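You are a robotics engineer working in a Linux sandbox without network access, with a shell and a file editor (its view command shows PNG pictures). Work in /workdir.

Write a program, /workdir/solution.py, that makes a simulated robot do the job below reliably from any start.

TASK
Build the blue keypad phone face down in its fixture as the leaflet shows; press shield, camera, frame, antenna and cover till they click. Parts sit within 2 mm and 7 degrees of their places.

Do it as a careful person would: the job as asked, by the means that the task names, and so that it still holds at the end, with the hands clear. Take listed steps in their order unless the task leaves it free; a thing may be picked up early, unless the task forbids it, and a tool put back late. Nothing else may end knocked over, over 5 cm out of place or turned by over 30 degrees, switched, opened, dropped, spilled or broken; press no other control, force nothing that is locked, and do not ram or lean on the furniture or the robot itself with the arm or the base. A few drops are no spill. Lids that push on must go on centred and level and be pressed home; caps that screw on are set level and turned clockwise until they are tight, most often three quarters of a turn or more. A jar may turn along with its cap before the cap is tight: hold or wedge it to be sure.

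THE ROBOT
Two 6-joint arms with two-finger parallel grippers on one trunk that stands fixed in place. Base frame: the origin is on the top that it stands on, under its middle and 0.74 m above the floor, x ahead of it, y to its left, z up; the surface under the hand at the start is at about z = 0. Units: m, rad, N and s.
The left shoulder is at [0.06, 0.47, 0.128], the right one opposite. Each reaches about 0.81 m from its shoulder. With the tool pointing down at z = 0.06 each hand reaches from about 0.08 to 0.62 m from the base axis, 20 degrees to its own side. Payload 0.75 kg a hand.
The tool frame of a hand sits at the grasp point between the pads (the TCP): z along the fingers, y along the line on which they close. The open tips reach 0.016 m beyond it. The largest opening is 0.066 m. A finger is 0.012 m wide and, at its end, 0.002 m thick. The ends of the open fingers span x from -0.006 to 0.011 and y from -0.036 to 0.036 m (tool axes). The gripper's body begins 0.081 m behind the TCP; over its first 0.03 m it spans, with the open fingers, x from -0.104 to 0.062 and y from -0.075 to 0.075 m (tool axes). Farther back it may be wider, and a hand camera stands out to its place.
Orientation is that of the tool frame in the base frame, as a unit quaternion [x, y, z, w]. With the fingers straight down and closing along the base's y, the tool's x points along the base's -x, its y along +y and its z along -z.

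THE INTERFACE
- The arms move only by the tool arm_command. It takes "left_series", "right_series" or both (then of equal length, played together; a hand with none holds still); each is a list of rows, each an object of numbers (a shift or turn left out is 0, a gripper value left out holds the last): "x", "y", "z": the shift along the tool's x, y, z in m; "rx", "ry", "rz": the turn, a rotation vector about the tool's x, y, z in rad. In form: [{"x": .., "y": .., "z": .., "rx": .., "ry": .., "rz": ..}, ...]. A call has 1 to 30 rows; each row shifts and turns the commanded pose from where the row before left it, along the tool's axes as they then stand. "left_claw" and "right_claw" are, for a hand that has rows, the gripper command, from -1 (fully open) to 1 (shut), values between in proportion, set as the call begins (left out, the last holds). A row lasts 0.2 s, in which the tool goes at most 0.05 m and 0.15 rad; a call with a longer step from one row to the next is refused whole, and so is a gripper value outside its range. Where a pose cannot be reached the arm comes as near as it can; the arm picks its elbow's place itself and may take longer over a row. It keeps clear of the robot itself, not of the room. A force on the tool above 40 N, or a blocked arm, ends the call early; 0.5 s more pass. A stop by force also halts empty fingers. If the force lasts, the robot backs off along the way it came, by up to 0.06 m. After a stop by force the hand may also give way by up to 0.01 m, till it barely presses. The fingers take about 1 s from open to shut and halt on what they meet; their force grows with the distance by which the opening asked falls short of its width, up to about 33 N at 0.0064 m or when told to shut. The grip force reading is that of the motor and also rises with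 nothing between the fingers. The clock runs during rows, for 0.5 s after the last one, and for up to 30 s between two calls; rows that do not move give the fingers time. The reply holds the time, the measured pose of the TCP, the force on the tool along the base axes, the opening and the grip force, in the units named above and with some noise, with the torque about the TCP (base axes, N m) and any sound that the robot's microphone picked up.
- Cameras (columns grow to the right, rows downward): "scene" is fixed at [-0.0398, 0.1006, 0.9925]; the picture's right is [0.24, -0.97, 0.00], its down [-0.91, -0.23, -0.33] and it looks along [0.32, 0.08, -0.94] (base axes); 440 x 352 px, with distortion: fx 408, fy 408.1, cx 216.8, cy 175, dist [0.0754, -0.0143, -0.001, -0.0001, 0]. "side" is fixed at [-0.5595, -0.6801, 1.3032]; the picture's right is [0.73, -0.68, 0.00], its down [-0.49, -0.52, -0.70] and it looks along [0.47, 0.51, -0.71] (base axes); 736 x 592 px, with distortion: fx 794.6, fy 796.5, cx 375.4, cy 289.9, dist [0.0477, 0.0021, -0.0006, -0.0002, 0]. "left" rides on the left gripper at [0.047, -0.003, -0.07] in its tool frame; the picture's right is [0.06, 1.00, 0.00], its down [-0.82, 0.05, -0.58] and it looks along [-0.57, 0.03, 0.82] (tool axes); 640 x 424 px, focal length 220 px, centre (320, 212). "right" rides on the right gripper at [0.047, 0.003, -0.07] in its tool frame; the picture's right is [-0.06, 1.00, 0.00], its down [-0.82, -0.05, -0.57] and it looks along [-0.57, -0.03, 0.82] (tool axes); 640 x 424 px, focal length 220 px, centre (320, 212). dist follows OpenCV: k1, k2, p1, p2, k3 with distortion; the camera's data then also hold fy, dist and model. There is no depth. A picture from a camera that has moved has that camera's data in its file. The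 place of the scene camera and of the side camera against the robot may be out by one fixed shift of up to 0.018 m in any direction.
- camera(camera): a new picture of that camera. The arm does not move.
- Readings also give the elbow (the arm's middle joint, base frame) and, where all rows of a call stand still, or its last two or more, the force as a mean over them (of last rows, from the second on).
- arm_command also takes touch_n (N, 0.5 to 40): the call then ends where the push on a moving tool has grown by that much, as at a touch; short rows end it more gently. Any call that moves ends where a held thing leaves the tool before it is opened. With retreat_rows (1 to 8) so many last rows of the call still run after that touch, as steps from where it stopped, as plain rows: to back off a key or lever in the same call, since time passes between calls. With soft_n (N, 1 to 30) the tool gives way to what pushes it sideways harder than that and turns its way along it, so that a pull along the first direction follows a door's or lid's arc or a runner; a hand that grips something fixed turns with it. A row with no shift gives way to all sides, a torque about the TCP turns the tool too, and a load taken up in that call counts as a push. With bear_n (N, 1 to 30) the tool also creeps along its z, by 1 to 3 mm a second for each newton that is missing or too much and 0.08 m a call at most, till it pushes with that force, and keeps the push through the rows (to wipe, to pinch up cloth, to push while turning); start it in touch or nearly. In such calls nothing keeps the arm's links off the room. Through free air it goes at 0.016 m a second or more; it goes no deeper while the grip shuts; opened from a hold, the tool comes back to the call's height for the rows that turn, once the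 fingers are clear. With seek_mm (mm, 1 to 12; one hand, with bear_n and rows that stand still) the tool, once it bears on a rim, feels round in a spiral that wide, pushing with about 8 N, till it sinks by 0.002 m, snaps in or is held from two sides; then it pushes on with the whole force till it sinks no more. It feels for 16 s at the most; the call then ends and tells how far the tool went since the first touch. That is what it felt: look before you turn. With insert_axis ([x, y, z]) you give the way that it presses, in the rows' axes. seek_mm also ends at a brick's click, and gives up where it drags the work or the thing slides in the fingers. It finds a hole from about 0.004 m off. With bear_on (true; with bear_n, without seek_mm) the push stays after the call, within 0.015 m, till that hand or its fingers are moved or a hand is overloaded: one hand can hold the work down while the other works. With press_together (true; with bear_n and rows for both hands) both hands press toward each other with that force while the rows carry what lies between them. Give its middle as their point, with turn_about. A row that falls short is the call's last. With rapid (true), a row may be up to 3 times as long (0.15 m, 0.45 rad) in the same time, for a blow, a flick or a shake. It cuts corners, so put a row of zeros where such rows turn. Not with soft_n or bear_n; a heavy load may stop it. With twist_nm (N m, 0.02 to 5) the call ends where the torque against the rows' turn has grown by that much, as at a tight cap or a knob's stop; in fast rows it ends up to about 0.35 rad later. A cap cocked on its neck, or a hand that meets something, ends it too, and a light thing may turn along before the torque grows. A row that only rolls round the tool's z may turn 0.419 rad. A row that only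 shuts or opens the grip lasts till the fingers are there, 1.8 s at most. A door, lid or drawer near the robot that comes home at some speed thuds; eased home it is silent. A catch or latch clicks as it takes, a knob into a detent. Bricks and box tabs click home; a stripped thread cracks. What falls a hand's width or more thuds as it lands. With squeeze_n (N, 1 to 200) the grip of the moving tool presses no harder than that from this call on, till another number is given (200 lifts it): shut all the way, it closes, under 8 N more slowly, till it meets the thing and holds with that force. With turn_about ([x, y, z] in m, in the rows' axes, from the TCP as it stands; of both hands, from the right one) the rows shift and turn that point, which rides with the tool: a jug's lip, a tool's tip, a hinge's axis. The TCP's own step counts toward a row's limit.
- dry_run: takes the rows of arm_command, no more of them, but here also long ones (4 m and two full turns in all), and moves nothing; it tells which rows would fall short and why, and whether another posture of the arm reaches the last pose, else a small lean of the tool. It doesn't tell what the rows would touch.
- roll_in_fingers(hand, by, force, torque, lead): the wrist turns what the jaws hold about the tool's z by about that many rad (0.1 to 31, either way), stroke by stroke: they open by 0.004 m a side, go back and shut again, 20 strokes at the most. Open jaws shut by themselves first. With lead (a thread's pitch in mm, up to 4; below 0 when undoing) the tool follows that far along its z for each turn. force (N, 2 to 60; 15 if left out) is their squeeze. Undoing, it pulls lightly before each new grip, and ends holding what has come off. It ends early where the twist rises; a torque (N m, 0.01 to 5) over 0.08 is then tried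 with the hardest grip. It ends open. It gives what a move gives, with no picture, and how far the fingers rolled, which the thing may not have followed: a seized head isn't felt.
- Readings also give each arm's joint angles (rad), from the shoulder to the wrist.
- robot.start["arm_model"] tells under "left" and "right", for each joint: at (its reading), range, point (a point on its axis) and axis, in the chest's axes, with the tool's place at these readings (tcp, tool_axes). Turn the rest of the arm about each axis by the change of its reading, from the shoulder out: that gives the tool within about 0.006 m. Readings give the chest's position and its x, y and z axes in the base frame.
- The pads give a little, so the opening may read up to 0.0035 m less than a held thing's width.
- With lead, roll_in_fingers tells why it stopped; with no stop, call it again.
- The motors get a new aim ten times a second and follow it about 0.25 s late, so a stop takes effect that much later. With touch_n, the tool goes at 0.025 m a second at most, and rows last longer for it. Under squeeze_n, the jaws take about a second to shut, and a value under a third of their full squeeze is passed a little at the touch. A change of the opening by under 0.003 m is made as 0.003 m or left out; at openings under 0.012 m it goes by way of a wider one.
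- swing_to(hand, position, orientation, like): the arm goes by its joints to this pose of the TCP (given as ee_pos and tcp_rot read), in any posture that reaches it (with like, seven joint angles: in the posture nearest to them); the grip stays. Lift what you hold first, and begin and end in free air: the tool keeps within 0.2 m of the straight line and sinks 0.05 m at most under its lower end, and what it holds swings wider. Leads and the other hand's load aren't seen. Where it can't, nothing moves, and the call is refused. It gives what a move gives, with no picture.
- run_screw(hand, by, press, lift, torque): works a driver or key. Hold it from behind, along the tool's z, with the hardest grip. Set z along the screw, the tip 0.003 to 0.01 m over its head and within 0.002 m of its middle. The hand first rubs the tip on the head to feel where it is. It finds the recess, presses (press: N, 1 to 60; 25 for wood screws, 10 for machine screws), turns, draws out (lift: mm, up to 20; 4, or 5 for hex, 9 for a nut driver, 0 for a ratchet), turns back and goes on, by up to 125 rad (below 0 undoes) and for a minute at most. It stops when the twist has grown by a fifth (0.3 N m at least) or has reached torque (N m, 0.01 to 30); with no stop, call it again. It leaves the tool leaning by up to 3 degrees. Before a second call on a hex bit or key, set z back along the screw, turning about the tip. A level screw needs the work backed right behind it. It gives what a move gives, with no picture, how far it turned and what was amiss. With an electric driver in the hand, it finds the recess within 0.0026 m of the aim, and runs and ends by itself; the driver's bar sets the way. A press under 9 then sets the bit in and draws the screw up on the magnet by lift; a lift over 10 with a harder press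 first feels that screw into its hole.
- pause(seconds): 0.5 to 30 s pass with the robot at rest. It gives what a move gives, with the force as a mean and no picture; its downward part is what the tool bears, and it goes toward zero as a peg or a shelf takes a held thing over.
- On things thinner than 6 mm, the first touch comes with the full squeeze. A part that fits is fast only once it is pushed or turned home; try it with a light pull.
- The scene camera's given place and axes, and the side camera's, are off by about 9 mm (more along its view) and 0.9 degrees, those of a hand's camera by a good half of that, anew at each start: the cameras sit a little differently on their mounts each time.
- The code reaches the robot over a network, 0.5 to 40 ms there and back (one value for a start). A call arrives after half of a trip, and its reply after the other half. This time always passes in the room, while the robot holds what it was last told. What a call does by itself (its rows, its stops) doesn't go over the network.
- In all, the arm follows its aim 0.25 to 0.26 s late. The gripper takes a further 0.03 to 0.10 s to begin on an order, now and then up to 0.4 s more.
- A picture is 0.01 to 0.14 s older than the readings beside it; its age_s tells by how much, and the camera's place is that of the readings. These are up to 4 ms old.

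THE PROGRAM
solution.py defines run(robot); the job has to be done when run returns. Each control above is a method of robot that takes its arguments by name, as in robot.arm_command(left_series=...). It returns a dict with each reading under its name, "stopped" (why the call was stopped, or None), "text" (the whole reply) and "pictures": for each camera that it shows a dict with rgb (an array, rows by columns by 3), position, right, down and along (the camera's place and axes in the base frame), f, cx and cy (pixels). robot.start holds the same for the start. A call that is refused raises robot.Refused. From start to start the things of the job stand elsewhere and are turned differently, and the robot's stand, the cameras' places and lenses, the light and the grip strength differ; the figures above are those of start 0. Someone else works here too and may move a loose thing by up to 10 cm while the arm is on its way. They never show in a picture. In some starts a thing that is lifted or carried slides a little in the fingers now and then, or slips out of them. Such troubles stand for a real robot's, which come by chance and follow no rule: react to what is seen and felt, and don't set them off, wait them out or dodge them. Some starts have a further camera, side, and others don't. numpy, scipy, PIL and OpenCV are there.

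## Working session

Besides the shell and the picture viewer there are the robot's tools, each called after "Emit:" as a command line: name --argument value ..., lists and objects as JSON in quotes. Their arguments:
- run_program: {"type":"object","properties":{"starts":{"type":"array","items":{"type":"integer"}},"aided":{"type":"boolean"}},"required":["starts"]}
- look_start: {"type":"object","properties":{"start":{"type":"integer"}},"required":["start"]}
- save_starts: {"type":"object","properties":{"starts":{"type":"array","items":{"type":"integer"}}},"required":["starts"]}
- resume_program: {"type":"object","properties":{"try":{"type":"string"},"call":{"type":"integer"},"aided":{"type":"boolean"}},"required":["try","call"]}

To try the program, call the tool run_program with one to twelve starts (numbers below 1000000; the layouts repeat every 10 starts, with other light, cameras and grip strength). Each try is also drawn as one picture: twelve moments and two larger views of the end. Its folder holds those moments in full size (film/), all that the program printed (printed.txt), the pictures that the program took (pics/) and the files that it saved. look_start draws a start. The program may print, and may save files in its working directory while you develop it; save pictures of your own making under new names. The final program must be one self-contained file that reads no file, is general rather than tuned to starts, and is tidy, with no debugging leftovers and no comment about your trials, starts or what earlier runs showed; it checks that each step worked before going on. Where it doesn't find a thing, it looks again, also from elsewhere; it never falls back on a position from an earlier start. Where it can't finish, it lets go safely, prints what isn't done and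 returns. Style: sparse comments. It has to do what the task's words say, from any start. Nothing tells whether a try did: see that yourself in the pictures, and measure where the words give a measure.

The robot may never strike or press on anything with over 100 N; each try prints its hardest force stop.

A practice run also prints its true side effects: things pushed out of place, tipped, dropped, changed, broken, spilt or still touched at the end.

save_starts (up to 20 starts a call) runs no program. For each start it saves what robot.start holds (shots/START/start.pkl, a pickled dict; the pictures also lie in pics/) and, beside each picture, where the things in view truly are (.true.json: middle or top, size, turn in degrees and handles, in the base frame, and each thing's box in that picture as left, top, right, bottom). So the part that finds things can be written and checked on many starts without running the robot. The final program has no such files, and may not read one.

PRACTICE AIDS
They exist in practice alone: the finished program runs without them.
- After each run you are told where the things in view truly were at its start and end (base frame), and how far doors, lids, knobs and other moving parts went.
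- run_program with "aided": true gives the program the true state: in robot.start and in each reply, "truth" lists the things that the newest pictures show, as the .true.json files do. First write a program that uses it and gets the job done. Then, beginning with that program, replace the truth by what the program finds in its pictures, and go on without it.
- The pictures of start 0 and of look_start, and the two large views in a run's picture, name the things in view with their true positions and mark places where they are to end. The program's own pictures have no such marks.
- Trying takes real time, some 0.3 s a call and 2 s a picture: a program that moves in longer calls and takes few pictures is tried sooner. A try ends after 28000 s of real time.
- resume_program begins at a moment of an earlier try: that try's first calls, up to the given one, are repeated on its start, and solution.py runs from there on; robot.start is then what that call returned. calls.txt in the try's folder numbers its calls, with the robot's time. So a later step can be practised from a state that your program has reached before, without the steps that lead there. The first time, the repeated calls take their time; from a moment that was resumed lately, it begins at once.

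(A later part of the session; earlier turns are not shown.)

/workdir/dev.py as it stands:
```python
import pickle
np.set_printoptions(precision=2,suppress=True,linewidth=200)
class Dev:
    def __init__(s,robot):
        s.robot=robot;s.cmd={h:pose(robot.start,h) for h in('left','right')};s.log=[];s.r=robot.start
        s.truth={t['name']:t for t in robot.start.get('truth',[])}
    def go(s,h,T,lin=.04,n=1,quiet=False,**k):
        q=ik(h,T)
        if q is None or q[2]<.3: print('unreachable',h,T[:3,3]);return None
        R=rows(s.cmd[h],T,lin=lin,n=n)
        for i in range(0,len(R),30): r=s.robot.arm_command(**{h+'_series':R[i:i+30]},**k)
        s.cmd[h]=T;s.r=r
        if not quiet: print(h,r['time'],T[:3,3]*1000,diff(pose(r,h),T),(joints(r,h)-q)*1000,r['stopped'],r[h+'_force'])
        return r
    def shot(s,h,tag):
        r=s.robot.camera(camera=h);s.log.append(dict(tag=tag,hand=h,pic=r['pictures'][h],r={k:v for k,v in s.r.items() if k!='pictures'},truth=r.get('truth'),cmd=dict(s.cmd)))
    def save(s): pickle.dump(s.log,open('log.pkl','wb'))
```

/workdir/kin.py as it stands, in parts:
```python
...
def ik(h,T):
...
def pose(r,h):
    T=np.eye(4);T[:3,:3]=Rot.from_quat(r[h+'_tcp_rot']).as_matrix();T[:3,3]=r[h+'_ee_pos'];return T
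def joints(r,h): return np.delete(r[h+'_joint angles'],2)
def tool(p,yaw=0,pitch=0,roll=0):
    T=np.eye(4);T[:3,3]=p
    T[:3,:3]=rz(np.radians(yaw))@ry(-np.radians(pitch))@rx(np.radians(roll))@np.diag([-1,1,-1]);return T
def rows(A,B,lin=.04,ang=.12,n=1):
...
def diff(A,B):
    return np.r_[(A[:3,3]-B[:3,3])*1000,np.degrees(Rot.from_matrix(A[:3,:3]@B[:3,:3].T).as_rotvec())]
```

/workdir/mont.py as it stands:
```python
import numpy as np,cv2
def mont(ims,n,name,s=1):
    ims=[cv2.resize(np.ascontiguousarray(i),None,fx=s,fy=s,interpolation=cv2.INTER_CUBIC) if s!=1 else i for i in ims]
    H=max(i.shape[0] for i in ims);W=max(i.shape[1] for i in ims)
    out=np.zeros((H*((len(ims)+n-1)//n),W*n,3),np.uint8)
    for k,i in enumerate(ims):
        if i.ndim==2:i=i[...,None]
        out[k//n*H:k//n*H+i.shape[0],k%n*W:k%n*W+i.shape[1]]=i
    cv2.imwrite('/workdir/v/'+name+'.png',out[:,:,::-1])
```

```bash
cd /workdir; head -120 runs/004_start0/printed.txt | cut -c1-150; python3 -c "
import pickle
from mont import *
L=pickle.load(open('runs/004_start0/log.pkl','rb'))
mont([l['pic']['rgb'] for l in L if l['tag']=='finger'],2,'a',1.5)
mont([l['pic']['rgb'][140:280,230:420] for l in L if l['tag'][:4]=='open' and l['hand']=='left'][:8],4,'b',2.6)
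"
```

```text
left 3.4 [330. 120. 160.] [ 9.6  11.8  -3.6   0.89 -0.41  2.11] [-26.72  -1.44  15.04 -16.    -3.19  11.07] None [-0.5, 5.9, 0.2]
right 4.8 [ 300. -100.  150.] [-2.4   4.1  -4.8  -0.57  0.46 -0.23] [  8.63  20.07 -14.43   3.     8.77  11.63] None [3.2, 5.2, 0.1]
-1 6.3 0.0661 0.0661 0.0
-0.5 8.1 0.0501 0.0501 0.0
0 10.0 0.033 0.033 0.0
0.5 11.8 0.016 0.0171 0.1
0.7 13.5 0.0101 0.0101 0.1
0.8 15.1 0.0056 0.0067 0.0
0.9 17.1 0.0025 0.0028 0.0
1 18.7 0.0 0.0 26.3
-1 21.0 0.0655 0.0661 0.1
right 24.7 [330. -20. 130.] [-4.5  -0.2   3.8   0.38 -0.08  0.32] [  5.11 -13.     8.29   2.19   1.85  -1.25] None [-1.9, -1.2, 1.3]
right 25.6 [330.  30. 140.] [-3.4  -4.2   2.9   0.02  0.07  0.04] [ -0.48 -18.25  18.42   0.73   2.7   -0.94] None [-3.9, -4.7, -0.3]
left 29.0 [330. 120. 160.] [ 1.6   2.   -5.7   1.26  0.   -0.34] [  1.28  14.56  -2.96 -14.     6.81  -4.72] None [-1.8, 2.6, -1.5]
left 32.4 [330.  90. 130.] [ 2.5   5.2  -2.5   1.13 -0.32  0.89] [ -5.04   3.25   2.54 -16.     7.61  13.76] None [-3.3, 3.3, -0.6]
left 35.8 [330.  90. 130.] [ 1.9   0.7  -7.9   1.28 -0.35 -0.73] [  1.09  19.4   -7.42 -22.53   1.63  -1.29] None [3.8, -3.7, -0.6]
left 37.5 [330. 150. 130.] [ 1.1   3.6  -2.7   0.46 -0.11  0.  ] [-3.94  0.89  7.7  -7.   -2.18 -3.94] None [-2.7, 4.5, -1.0]
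right 41.0 [ 300. -100.  150.] [-3.6  -2.3   2.1   0.23 -0.11  1.03] [  2.63 -16.93  16.57   2.    -7.23 -16.37] None [-3.3, -4.6, -0.6]
left 44.0 [298. 350. 130.] [ 1.1  -0.8   0.2   0.37 -0.45  0.61] [  9.     2.87  -4.98 -12.    -0.49  23.81] None [3.7, -1.6, -0.7]
left 44.9 [298. 350.  60.] [ 2.2   0.1   5.    0.22 -0.63  0.2 ] [  2.    -8.28 -11.83 -10.    13.52  10.81] None [0.1, -0.3, 2.2]
0 10 45.6 [  4.    -7.28  -7.83 -10.     2.52  10.81] [ 4.44 -6.67 -7.34 -9.82  4.06 10.65] [1.2, 0.0, 1.0]
0 20 46.3 [ 13.    -1.28  -7.83 -10.     9.52   9.81] [ 13.97  -4.19  -6.   -11.91   8.11  11.39] [-0.8, 0.3, 0.7]
0 25 47.0 [ 16.    -1.28  -7.83 -10.     4.52   7.81] [15.68 -3.94 -5.46 -8.52  3.8   4.26] [1.6, -0.3, 0.8]
0 30 47.8 [ 25.    -3.28  -7.83 -10.     2.52   7.81] [ 24.66  -4.44  -4.9  -10.46   1.42   7.19] [0.9, 0.5, 1.3]
0 31 48.5 [ 25.    -3.28  -6.83 -10.     2.52   7.81] [ 24.66  -4.22  -4.73 -10.46   1.03   7.2 ] [0.4, 0.3, 1.1]
0 32 49.2 [ 27.    -3.28  -6.83 -10.     1.52   5.81] [28.   -4.08 -4.06 -9.99 -1.73  7.46] [2.5, 0.0, 1.1]
0 33 50.0 [ 27.    -3.28  -6.83 -10.     1.52   5.81] [ 28.17  -4.35  -3.77 -10.    -1.75   7.64] [-0.3, -0.1, 1.1]
0 35 50.7 [ 30.    -3.28  -6.83 -10.     1.52   5.81] [ 31.49  -2.98  -4.86 -10.51  -0.05   8.43] [0.8, 0.3, -0.8]
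0 25 51.4 [ 30.    -1.28  -6.83 -10.     1.52   7.81] [ 31.67  -3.04  -4.39 -10.51  -0.46   8.62] [1.9, -1.2, 1.0]
0 15 52.1 [ 20.    -1.28  -6.83 -10.     1.52   7.81] [ 18.48  -3.82  -3.95 -10.43  -0.18   6.65] [1.3, -0.9, 1.1]
0 5 52.9 [  9.    -1.28  -6.83 -10.     1.52   7.81] [  9.79  -3.84  -3.52 -10.4   -0.63   7.94] [1.8, -2.0, 0.4]
0 -5 53.6 [ -1.    -1.28  -6.83 -10.     1.52   3.81] [ -1.41  -4.29  -2.22 -10.35  -1.53   6.7 ] [0.3, -0.9, -1.1]
0 -15 54.4 [-10.    -1.28  -6.83 -10.     2.52   5.81] [-11.24  -1.61  -4.75  -8.98   2.6    1.7 ] [0.2, -0.9, 0.5]
0 -25 55.1 [-20.    -1.28  -6.83 -10.     2.52   5.81] [-21.11  -1.98  -4.75  -8.95   2.95   3.06] [-0.4, 0.0, 0.2]
0 -30 55.8 [-24.    -1.28  -6.83 -10.     4.52   5.81] [-24.63  -1.73  -4.62  -9.52   4.51   5.79] [-0.2, -0.2, 0.6]
0 -31 56.5 [-27.    -1.28  -6.83 -10.     4.52   5.81] [-28.    -2.14  -3.77  -9.51   4.05   5.24] [0.9, -0.5, -0.2]
0 -32 57.3 [-27.    -1.28  -6.83 -10.     4.52   5.81] [-28.    -2.14  -3.77  -9.51   4.05   5.24] [0.5, -0.8, -0.3]
0 -33 58.0 [-27.    -1.28  -4.83 -10.     4.52   5.81] [-28.    -2.14  -3.77  -9.51   4.05   5.24] [0.2, -0.5, 0.6]
0 -35 58.7 [-27.    -1.28  -6.83 -10.     6.52   5.81] [-28.03  -2.45  -3.43 -10.07   5.97   5.52] [-0.2, -0.4, -0.8]
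0 0 59.5 [ -3.    -1.28  -4.83 -10.     6.52   3.81] [-3.38 -3.01 -2.82 -9.54  4.07  4.24] [-0.2, 0.7, 1.2]
1 10 60.2 [ -3.     1.72  -4.83 -10.    -2.48   3.81] [ -2.26   3.03  -4.49 -11.44  -2.68   6.51] [0.5, 0.4, 1.6]
1 20 60.9 [ -1.    13.72  -4.83 -10.     1.52   3.81] [-2.18 11.92 -2.77 -9.9  -0.7   5.74] [-1.0, 1.5, 0.4]
1 25 61.6 [ -1.    17.72  -4.83 -10.     2.52   5.81] [ -0.36  17.49  -3.5  -12.02   2.29   8.79] [-0.7, 1.4, 0.4]
1 30 62.4 [ -1.    22.72  -4.83 -10.     2.52   5.81] [ -1.32  22.71  -3.89 -10.73   1.79   7.11] [-0.3, 0.8, 1.8]
1 31 63.1 [ -1.    22.72  -4.83 -10.     1.52   5.81] [ -1.48  22.99  -4.2  -10.74   1.82   6.95] [0.2, -0.3, 0.6]
1 32 63.8 [ -1.    24.72  -4.83 -12.    -2.48   5.81] [ -2.31  24.42  -3.76 -10.24  -2.01   5.85] [1.0, 0.9, 1.3]
1 33 64.5 [ -1.    27.72  -4.83 -12.     1.52   5.81] [-3.09 26.19 -2.37 -8.95 -0.85  4.32] [-1.0, 0.3, 0.5]
1 35 65.3 [ -1.    27.72  -4.83 -12.     1.52   5.81] [-3.41 26.05 -2.2  -8.97 -0.89  2.47] [-0.3, 0.4, 0.9]
1 25 66.0 [ -1.    27.72  -4.83 -10.     2.52   5.81] [ -2.42  27.7   -3.14 -10.02   2.31   4.06] [-0.3, -0.2, -0.6]
1 15 66.7 [ -1.    26.72  -4.83 -10.     8.52   5.81] [ -1.26  24.81  -2.34 -10.49   6.36   5.48] [1.0, -0.2, -3.2]
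1 5 67.5 [-1.   15.72 -4.83 -9.    6.52  3.81] [-1.64 15.89 -3.38 -9.64  4.19  6.12] [0.7, -0.3, -1.3]
1 -5 68.4 [ -1.     3.72  -4.83 -12.     4.52   5.81] [ -2.88   2.31  -2.48 -10.64   2.33   5.41] [2.6, -0.8, -2.3]
1 -15 69.1 [ -1.   -10.28  -4.83 -10.     4.52   5.81] [-2.08 -9.78 -3.99 -9.76  3.77  5.64] [3.5, -2.1, -0.9]
1 -25 69.8 [ -3.   -17.28  -4.83 -14.     6.52   7.81] [ -3.01 -18.21  -2.54 -12.89   4.02   6.46] [2.4, -0.9, -1.1]
1 -30 70.6 [ -3.   -19.28  -4.83 -14.     9.52   7.81] [ -2.84 -19.9   -2.78 -13.4    7.9    6.89] [0.2, 0.6, -2.5]
1 -31 71.3 [ -3.   -26.28  -4.83 -14.     6.52   7.81] [ -1.19 -26.62  -2.32 -13.15   3.98   8.39] [1.2, -1.2, -1.5]
1 -32 72.0 [ -3.   -26.28  -4.83 -14.     6.52   7.81] [ -1.19 -26.83  -2.5  -13.15   4.37   8.38] [2.3, -1.2, -2.3]
1 -33 72.8 [ -1.   -26.28  -4.83 -14.     4.52   7.81] [ -1.19 -26.12  -3.24 -13.15   4.41   8.38] [1.4, -1.2, -1.3]
1 -35 73.5 [ -1.   -28.28  -4.83 -14.     4.52   7.81] [ -1.18 -28.04  -2.78 -12.61   3.92   8.08] [2.0, -0.9, -2.4]
1 0 74.2 [ -1.   -10.28  -4.83  -9.     4.52   3.81] [ -2.71 -11.99  -1.61  -6.82   2.08   1.79] [0.1, -0.3, 1.4]
2 10 75.0 [-1.   -8.28  0.17 -9.    4.52  3.81] [-1.53 -9.01  2.86 -9.    2.45  4.25] [1.4, -0.9, 1.3]
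2 20 75.7 [-1.   -7.28 13.17 -9.   -0.48  3.81] [-1.98 -7.62 15.27 -8.83 -3.1   5.31] [-0.4, -0.1, 1.4]
2 25 76.4 [-1.   -5.28 14.17 -9.    1.52  3.81] [-2.61 -7.09 17.59 -7.52 -1.62  3.92] [0.4, -0.6, 0.8]
2 30 77.2 [-1.   -5.28 20.17 -9.    1.52  3.81] [-3.25 -6.71 22.21 -7.3   1.61  3.16] [0.1, 0.0, 1.6]
2 31 77.9 [-1.   -5.28 21.17 -9.    1.52  3.81] [-3.25 -7.41 24.22 -7.31  0.31  3.17] [1.1, -0.4, 1.4]
2 32 78.6 [-1.   -5.28 23.17 -9.    1.52  3.81] [-1.88 -5.61 25.65 -8.36  1.    5.16] [0.8, -0.7, 1.0]
2 33 79.3 [-1.   -5.28 25.17 -9.    1.52  3.81] [-1.71 -6.6  27.96 -8.36 -0.33  5.35] [1.6, -0.9, 1.3]
2 35 80.0 [-1.   -5.28 25.17 -9.    8.52  3.81] [-1.84 -5.08 27.33 -8.1   7.04  5.04] [-0.5, -0.8, 1.1]
2 25 80.8 [ -1.    -5.28  25.17 -14.     8.52   5.81] [ -1.76  -5.33  27.18 -12.88   6.54   6.38] [-0.7, 0.4, 0.1]
2 15 81.5 [ -1.    -5.28  21.17 -14.     8.52   5.81] [ -2.27  -4.8   21.13 -11.8    8.16   5.2 ] [-2.1, 0.3, -0.8]
2 5 82.2 [-1.   -5.28 16.17 -9.    2.52  2.81] [-2.1  -4.23 16.62 -9.13  2.34  3.82] [-1.8, 1.0, -1.1]
2 -5 83.0 [ -1.    -5.28   0.17 -12.     6.52   3.81] [ -0.91  -4.77   1.96 -13.     4.52   4.36] [-2.0, 1.4, 0.2]
2 -15 83.8 [ -1.    -5.28  -7.83 -12.     2.52   3.81] [ -0.98  -5.87  -5.35 -12.15   0.79   3.78] [-1.9, 1.1, 0.2]
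2 -25 84.5 [ -1.    -3.28 -21.83 -12.     8.52   3.81] [ -1.06  -5.37 -19.52 -12.31   6.21   3.7 ] [-2.1, 1.3, -1.0]
2 -30 85.2 [ -1.    -3.28 -27.83 -12.     8.52   3.81] [ -1.4   -3.64 -25.75 -11.21   6.8    2.7 ] [-3.6, 2.3, -0.4]
2 -31 86.0 [ -1.    -3.28 -27.83 -12.     8.52   3.81] [ -1.07  -3.   -26.84 -11.22   7.26   3.03] [-2.0, 1.7, -0.9]
2 -32 86.7 [ -1.    -3.28 -28.83 -12.     8.52   3.81] [ -1.24  -2.93 -27.32 -11.21   7.66   2.86] [-1.4, 1.6, -0.3]
2 -33 87.4 [ -1.    -3.28 -28.83 -12.     8.52   3.81] [ -2.84  -3.65 -26.92  -8.25   6.46  -0.41] [-1.9, 1.5, -1.0]
2 -35 88.2 [ -1.    -3.28 -30.83 -12.     8.52   3.81] [ -1.74  -3.77 -29.53 -10.11   6.81   1.73] [-3.2, 1.6, -0.5]
2 0 88.9 [ -1.    -3.28  -9.83 -12.     6.52   3.81] [ -2.11  -3.86  -9.18 -10.27   4.98   1.55] [2.0, 0.1, -0.3]
3 10 89.6 [-1.   -3.28 -7.83  2.    4.52  3.81] [-0.49 -3.42 -7.27  1.59  4.83  6.37] [3.0, -0.6, 1.0]
3 20 90.3 [-1.   -3.28 -7.83 16.    4.52  3.81] [-0.69 -3.59 -6.6  16.42  5.02  3.31] [1.3, -1.1, 0.2]
3 25 91.1 [-1.   -3.28 -7.83 30.    6.52  3.81] [-1.07 -5.1  -5.61 29.39  3.8   5.48] [0.0, -1.1, 1.3]
3 30 91.8 [-1.   -3.28 -7.83 30.    6.52  3.81] [-0.57 -5.23 -5.46 29.39  3.78  5.99] [1.1, -0.4, 0.8]
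3 31 92.5 [-1.   -3.28 -7.83 30.    6.52  3.81] [-1.88 -3.94 -6.44 31.23  5.9   3.64] [2.3, -0.6, 0.4]
3 32 93.4 [ 2.   -3.28 -6.83 33.    2.52  5.81] [ 1.87 -3.43 -5.32 34.18  2.67  5.64] [2.6, -0.8, 1.0]
3 33 94.1 [ 2.   -3.28 -4.83 37.    1.52  5.81] [ 1.81 -4.78 -2.53 37.7  -2.24  6.27] [1.4, -2.0, 0.3]
3 35 94.8 [ 2.   -3.28 -4.83 38.   -0.48  5.81] [ 1.33 -2.96 -3.65 40.13 -2.5   5.94] [1.2, -0.2, 0.2]
3 25 95.5 [ 1.   -3.28 -4.83 30.    2.52  3.81] [ 0.63 -3.57 -3.59 31.3   2.65  3.22] [-0.4, 1.3, 0.7]
3 15 96.3 [ 1.   -3.28 -4.83 14.    2.52  5.81] [ 1.   -3.94 -2.97 16.45  1.72  4.94] [-0.2, 0.3, 1.0]
3 5 97.0 [ 1.   -3.28 -4.83  2.    2.52  5.81] [ 2.71 -4.44 -2.09  1.58  0.67  9.57] [-0.6, -1.1, -0.1]
3 -5 97.7 [  1.    -3.28  -4.83 -10.     2.52   3.81] [ 0.3  -3.37 -3.24 -8.47  0.95  2.96] [-1.0, -0.8, 0.9]
3 -15 98.5 [  1.    -3.28  -4.83 -23.     1.52   3.81] [ -0.8   -3.45  -2.64 -20.96   0.19   3.43] [-0.1, -1.6, 0.3]
3 -25 99.2 [  1.    -3.28  -4.83 -45.     8.52   5.81] [  0.79  -3.83  -2.22 -45.06   6.06   7.53] [-0.1, -0.5, -0.6]
3 -30 99.9 [  1.    -3.28  -4.83 -51.     4.52   5.81] [ -0.04  -4.74  -2.75 -48.77   2.72   7.34] [-0.1, -0.8, 0.2]
3 -31 100.7 [  1.    -3.28  -4.83 -51.     2.52   5.81] [ -0.04  -4.52  -2.58 -48.78   2.33   7.36] [0.2, 0.5, 0.6]
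3 -32 101.4 [  1.    -3.28  -4.83 -51.     2.52   7.81] [ -0.04  -4.52  -2.58 -48.78   2.33   7.36] [0.7, -0.6, 1.7]
3 -33 102.1 [  1.    -3.28  -4.83 -61.     4.52   5.81] [  0.72  -3.82  -2.55 -61.79   3.34   7.14] [0.0, 0.1, 0.4]
3 -35 102.8 [  1.    -3.28  -4.83 -59.     4.52   7.81] [  0.61  -3.44  -2.64 -59.4    3.51   8.48] [-0.5, 0.1, 0.4]
3 0 103.6 [  1.    -0.28  -4.83 -17.     6.52   7.81] [  1.66  -1.47  -1.99 -17.77   4.35   9.68] [-2.7, 1.8, -0.9]
4 10 104.3 [  1.    -0.28  -4.83 -10.    15.52   7.81] [  1.01  -0.77  -1.95 -10.3   13.14   9.06] [-0.4, 0.5, -0.6]
4 20 105.0 [  1.    -0.28  -4.83 -10.    25.52   7.81] [-1.41 -0.71 -2.29 -8.22 24.04  5.4 ] [-0.5, -0.1, -0.1]
4 25 105.7 [  1.    -0.28  -4.83 -10.    36.52   7.81] [  1.26  -0.37  -2.44 -10.71  33.64   9.44] [0.5, -0.1, -0.3]
4 30 106.5 [  1.    -0.28  -4.83 -10.    48.52   7.81] [-0.33 -1.43 -1.74 -9.18 46.56  6.94] [-1.9, 0.3, -1.0]
4 31 107.2 [  1.    -0.28  -4.83 -10.    50.52   7.81] [  1.3   -0.87  -2.27 -11.92  48.08  10.09] [-1.7, 0.8, -0.9]
4 32 107.9 [  1.    -0.28  -4.83 -10.    50.52   7.81] [  1.3   -0.87  -2.27 -11.92  48.08  10.09] [-0.1, 1.1, 0.0]
4 33 108.6 [  1.    -0.28  -4.83 -10.    50.52   7.81] [  0.96  -1.01  -2.12 -11.94  48.06   9.76] [1.2, -0.8, -0.9]
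4 35 109.4 [  1.    -0.28  -4.83 -10.    50.52   7.81] [  0.96  -1.01  -2.12 -11.94  48.06   9.76] [2.1, -1.1, -0.4]
4 25 110.1 [  1.    -0.28  -4.83 -10.    44.52   7.81] [  0.47  -1.42  -1.89 -10.44  42.37   8.46] [-1.4, -0.7, 0.0]
4 15 110.8 [ 1.   -0.28 -4.83 -9.   25.52  7.81] [ 0.09  0.27 -3.36 -8.18 24.14  6.88] [0.6, -1.6, -0.1]
4 5 111.5 [ 1.   -0.28 -4.83 -9.   16.52  7.81] [-0.11 -1.27 -1.81 -7.94 13.94  6.58] [-1.3, 0.7, 1.1]
4 -5 112.4 [  1.    -0.28  -4.83 -12.    -2.48   7.81] [ -0.59  -0.06  -3.56 -10.89  -2.46   6.31] [-0.1, 0.5, 0.6]
4 -15 113.1 [  1.     1.72  -4.83 -10.   -12.48   7.81] [  0.37   0.72  -3.1  -10.68 -13.89   7.2 ] [-1.4, 0.4, 0.2]
4 -25 113.8 [  1.     1.72  -4.83  -9.   -37.48   3.81] [  0.74   0.38  -2.99  -9.09 -37.96   3.91] [1.8, -1.3, 0.4]
4 -30 114.6 [  1.     1.72  -4.83  -9.   -37.48   3.81] [  0.9    0.8   -3.45  -9.1  -37.92   4.08] [-1.4, -0.8, 0.9]
4 -31 115.3 [  1.     1.72  -4.83  -9.   -44.48   3.81] [ -1.58  -0.1   -2.6   -6.81 -45.71   1.8 ] [0.4, -0.2, 0.7]
4 -32 116.0 [  1.     1.72  -4.83  -9.   -44.48   3.81] [ -1.58  -0.1   -2.6   -6.81 -45.71   1.8 ] [0.9, -0.6, 0.9]
4 -33 116.8 [  1.     1.72  -4.83  -9.   -44.48   3.81] [ -1.58   0.12  -2.43  -6.81 -46.1    1.81] [-0.3, -0.8, 0.4]
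4 -35 117.5 [  1.     1.72  -4.83  -9.   -44.48   3.81] [ -1.58  -0.1   -2.6   -6.81 -45.71   1.8 ] [-0.6, 0.4, -1.3]
4 0 118.2 [ -1.     1.72  -4.83 -10.    -0.48   2.81] [-0.54  0.34 -2.39 -9.03 -1.66  2.47] [0.6, -1.1, -0.9]
```

View /workdir/v/a.png

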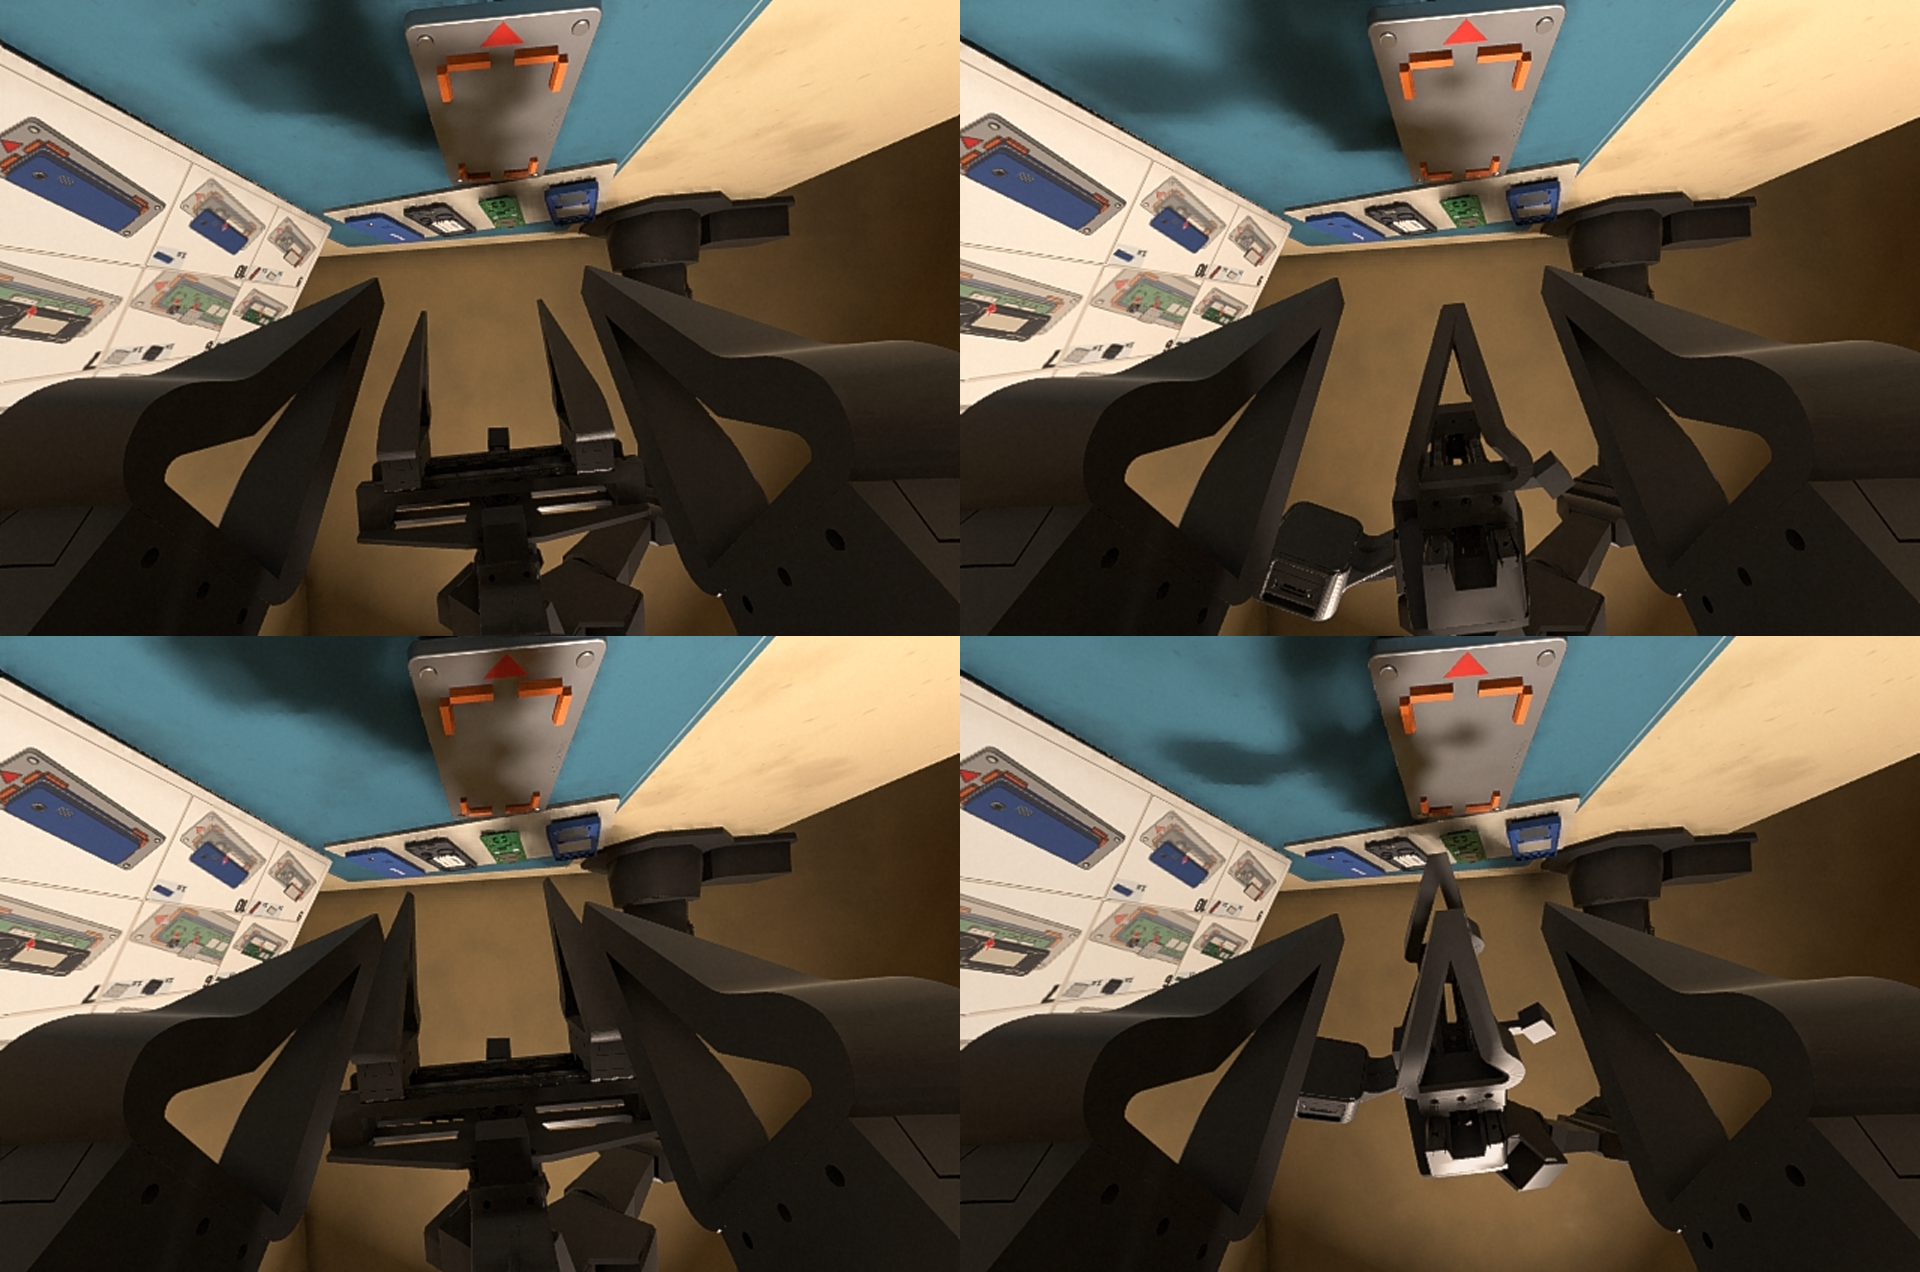

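View /workdir/v/b.png

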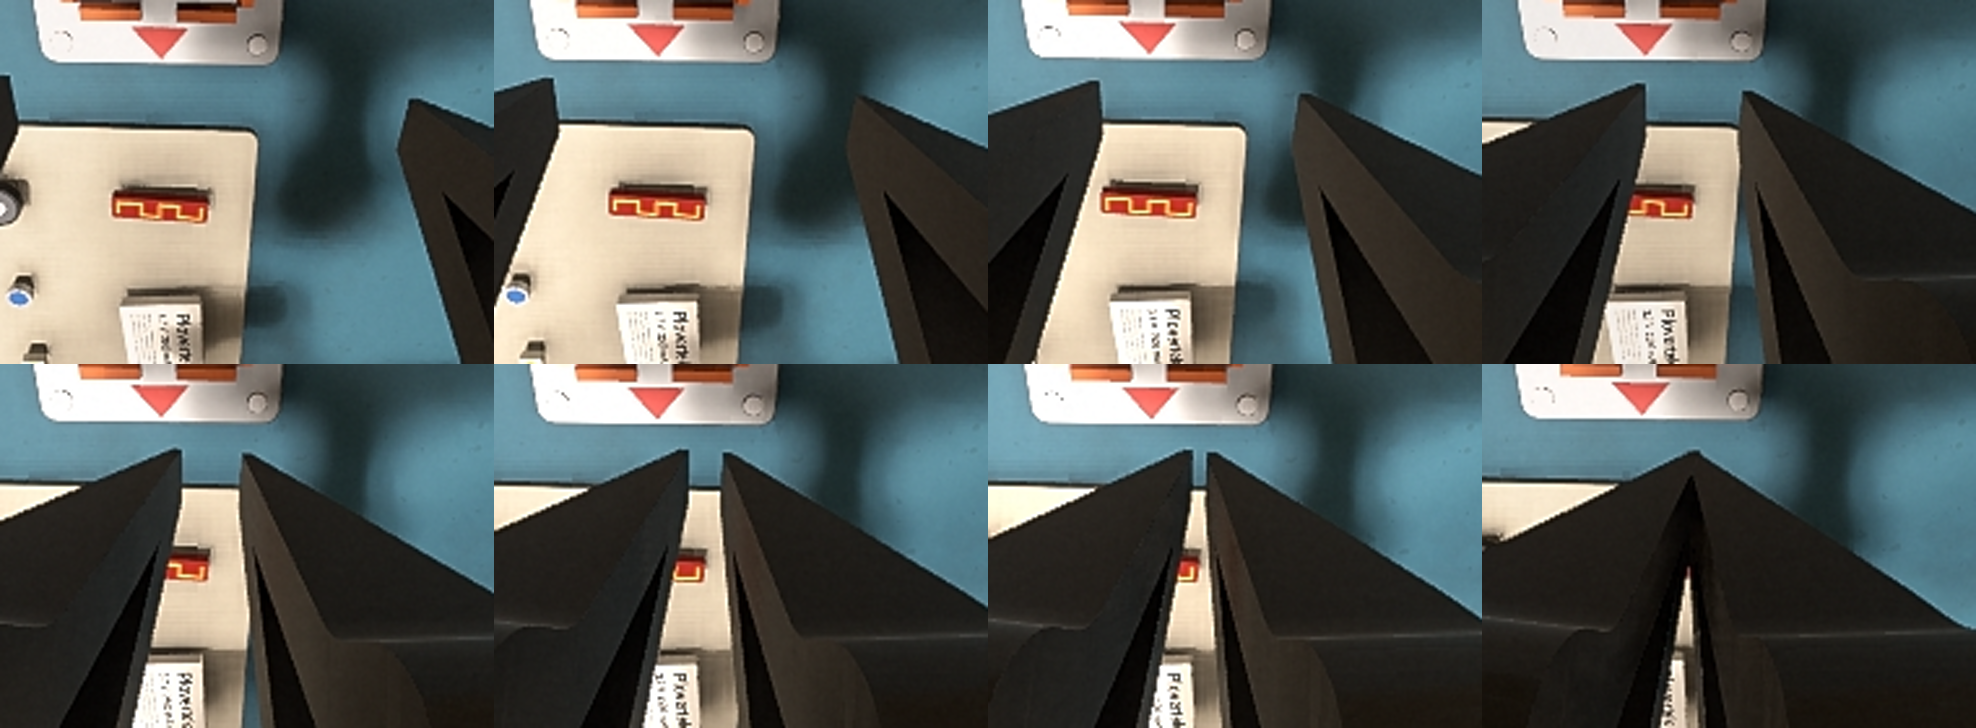

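```bash
cd /workdir; cat > e3.py <<'E'
def run(robot):
    d=Dev(robot)
    T0=tool([.29,.17,.08],-90,0);d.go('left',tool([.29,.17,.15],-90,0));d.go('left',T0)
    q0=ik('left',T0);trace=[]
    def rec(tag,r,T):
        q=ik('left',T);trace.append((tag,T,{k:v for k,v in r.items() if k!='pictures'}))
        print(tag,r['time'],np.round((q-q0)*1000).astype(int),np.round((joints(r,'left')-q0)*1000).astype(int),diff(pose(r,'left'),T0)[:3])
    def mv(tag,v,n=1,z=0,**k):
        T=T0.copy();T[:3,3]+=np.array(v)/1000
        r=robot.arm_command(left_series=rows(d.cmd['left'],T,n=n)+[{}]*z,**k);d.cmd['left']=T;rec(tag,r,T)
    for i in range(6): mv('zero',[0,0,0])
    for i in range(6): mv('zero5',[0,0,0],5)
    for i in range(4): rec('pause',robot.pause(seconds=1),T0)
    for i in range(10): mv('tiny',[0,0,.1*(i%2)])
    for i in range(10): mv('one',[0,0,1*(i%2)])
    for i in range(12): mv('five',[0,0,5*(i%2)])
    for i in range(12): mv('five_slow',[0,0,5*(i%2)],5,2)
    for i in range(12): mv('20',[0,0,20*(i%2)])
    for i in range(12): mv('20_slow',[0,0,20*(i%2)],10,2)
    for i in range(12): mv('20_touch',[0,0,20*(i%2)],1,0,touch_n=10)
    for i in range(30): mv('down.5',[0,0,20-i*.5])
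    for i in range(20): mv('down1',[0,0,5-i])
    print(robot.dry_run(left_series=[dict(x=.001)]))
    pickle.dump(trace,open('trace.pkl','wb'))
E
cat kin.py dev.py e3.py > solution.py
```

```text
(no output)
```

Emit:
run_program --starts '[1]'

```text
start 1: the program ran to its end; ended at 164 s after 149 calls; force stops 0; side effects: none; picture: runs/005_start1/film.png
truly, at the start (base frame, m): front shell middle [0.211, 0.334, 0.018], turned -67.0 degrees; green main board middle [0.289, 0.365, 0.015], turned -71.0 degrees; display module middle [0.226, -0.075, 0.015], turned -57.0 degrees; key sheet middle [0.272, -0.154, 0.016], turned -63.0 degrees; earpiece middle [0.278, -0.029, 0.015], turned -60.0 degrees; microphone middle [0.3, -0.067, 0.015], turned -60.0 degrees; ringer speaker middle [0.332, -0.002, 0.016], turned -60.0 degrees; vibration motor middle [0.36, -0.051, 0.016], turned -60.0 degrees; torch lamp middle [0.385, -0.094, 0.016], turned -60.0 degrees; white battery middle [0.437, -0.043, 0.016], turned -57.0 degrees; shield can middle [0.325, -0.11, 0.015], turned -56.0 degrees; camera module middle [0.349, -0.152, 0.018], turned -60.0 degrees; inner frame middle [0.367, 0.395, 0.011], turned -68.0 degrees; antenna block middle [0.393, 0.033, 0.016], turned -63.0 degrees; back cover middle [0.446, 0.425, 0.011], turned -70.0 degrees; parts board middle [0.34, -0.069, 0.007], turned -60.0 degrees
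truly, at the end (base frame, m): front shell middle [0.211, 0.334, 0.018], turned -67.0 degrees; green main board middle [0.289, 0.365, 0.015], turned -71.0 degrees; display module middle [0.226, -0.075, 0.015], turned -57.0 degrees; key sheet middle [0.272, -0.154, 0.016], turned -63.0 degrees; earpiece middle [0.278, -0.029, 0.015], turned -60.0 degrees; microphone middle [0.3, -0.067, 0.015], turned -60.0 degrees; ringer speaker middle [0.332, -0.002, 0.016], turned -60.0 degrees; vibration motor middle [0.36, -0.051, 0.016], turned -60.0 degrees; torch lamp middle [0.385, -0.094, 0.016], turned -60.0 degrees; white battery middle [0.437, -0.043, 0.016], turned -57.0 degrees; shield can middle [0.325, -0.11, 0.015], turned -56.0 degrees; camera module middle [0.349, -0.152, 0.018], turned -60.0 degrees; inner frame middle [0.367, 0.395, 0.011], turned -68.0 degrees; antenna block middle [0.393, 0.033, 0.016], turned -63.0 degrees; back cover middle [0.446, 0.425, 0.011], turned -70.0 degrees; parts board middle [0.34, -0.069, 0.007], turned -60.0 degrees
  0] [ -1 -12 -25  -9  36   3] [ 2.1 -0.2 11.7]
down.5 143.7 [  0 -14 -17   0  31   0] [ -1 -12 -25  -9  36   3] [ 2.1 -0.2 11.6]
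down.5 144.4 [  0 -14 -16   0  30   0] [  1 -12 -24  -9  33   3] [ 2.1 -0.4 11. ]
down.5 145.1 [  0 -13 -15   0  28   0] [  1 -12 -24  -9  31   3] [ 2.2 -0.5 10.8]
down.5 145.9 [  0 -12 -14   0  27   0] [  1 -12 -24  -9  31   3] [ 2.1 -0.5 10.7]
down.5 146.6 [  0 -11 -14   0  25   0] [  1 -12 -22  -9  27   3] [ 2.2 -0.9 10.2]
down.5 147.3 [  0 -11 -13   0  23   0] [  1 -12 -20  -9  27   3] [ 2.2 -0.8 10.1]
down.5 148.0 [  0 -10 -12   0  22   0] [  1 -12 -20  -9  27   3] [ 2.1 -0.7 10. ]
down.5 148.7 [  0  -9 -11   0  20   0] [  1 -10 -20  -9  24   3] [ 2.4 -0.6  9.4]
down.5 149.4 [  0  -9 -10   0  19   0] [  1 -10 -20  -9  24   3] [ 2.3 -0.6  9.3]
down.5 150.1 [ 0 -8 -9  0 17  0] [  1 -10 -18  -9  22   3] [ 2.2 -0.7  8.8]
down1 150.8 [ 0 -7 -8  0 16  0] [  1  -8 -18  -9  20   3] [ 2.3 -0.8  8.1]
down1 151.6 [ 0 -6 -7  0 13  0] [  1  -7 -18  -9  19   3] [ 2.7 -1.   7.4]
down1 152.3 [ 0 -4 -5  0  9  0] [  1  -5 -15  -9  14   3] [ 2.3 -0.8  6. ]
down1 153.0 [ 0 -3 -3  0  6  0] [  1  -3 -11  -9   8   3] [ 2.3 -1.1  4. ]
down1 153.7 [ 0 -1 -2  0  3  0] [  1  -1 -11  -9   7   3] [ 2.2 -0.9  3.5]
down1 154.4 [0 0 0 0 0 0] [  1   0 -10  -9   5   3] [ 2.3 -0.9  2.6]
down1 155.1 [ 0  1  2  0 -3  0] [ 1  2 -4 -9 -2  3] [ 2.  -0.3  0.4]
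down1 155.8 [ 0  3  3  0 -6  0] [ 1  2 -4 -9 -2  3] [ 1.8 -0.3 -0.3]
down1 156.6 [ 0  4  5  0 -9  0] [ 1  6 -4 -9 -7  3] [ 2.3 -0.9 -0.9]
down1 157.3 [  0   6   7   0 -12   0] [ 1  6 -3 -9 -7  3] [ 2.3 -0.9 -1. ]
down1 158.0 [  0   7   8   0 -16   0] [  1   7  -1  -9 -13   3] [ 2.2 -0.8 -2.8]
down1 158.7 [  0   9  10   0 -19   0] [  1   9   1  -9 -16   3] [ 2.5 -1.4 -3.3]
down1 159.4 [  0  11  11   0 -22   0] [  1   9   3  -9 -18   3] [ 2.1 -0.9 -4.3]
down1 160.1 [  0  12  13   0 -25   0] [  1  11   4  -9 -21   3] [ 2.2 -0.8 -5. ]
down1 160.8 [  0  14  14   0 -28   0] [  1  11   6  -9 -25   3] [ 1.9 -0.6 -6.1]
down1 161.5 [  0  15  16   0 -31   0] [  1  14   8  -9 -28   3] [ 2.2 -0.7 -7.7]
down1 162.2 [  0  17  18   0 -34   0] [  1  16   9  -9 -30   3] [ 2.2 -0.8 -8.2]
down1 163.0 [  0  18  19   0 -37   0] [  1  18  11  -9 -35   3] [ 2.2 -1.2 -9.5]
down1 163.7 [  0  20  21   0 -41   0] [  1  18  13  -9 -37   3] [  1.7  -0.6 -10.7]
down1 164.4 [  0  21  22   0 -44   0] [  1  18  15  -9 -41   3] [  1.7  -0.7 -11.2]
{'stopped': None, 'text': 'every row is in reach', 'every row is in reach': '', 'pictures': {}}
```

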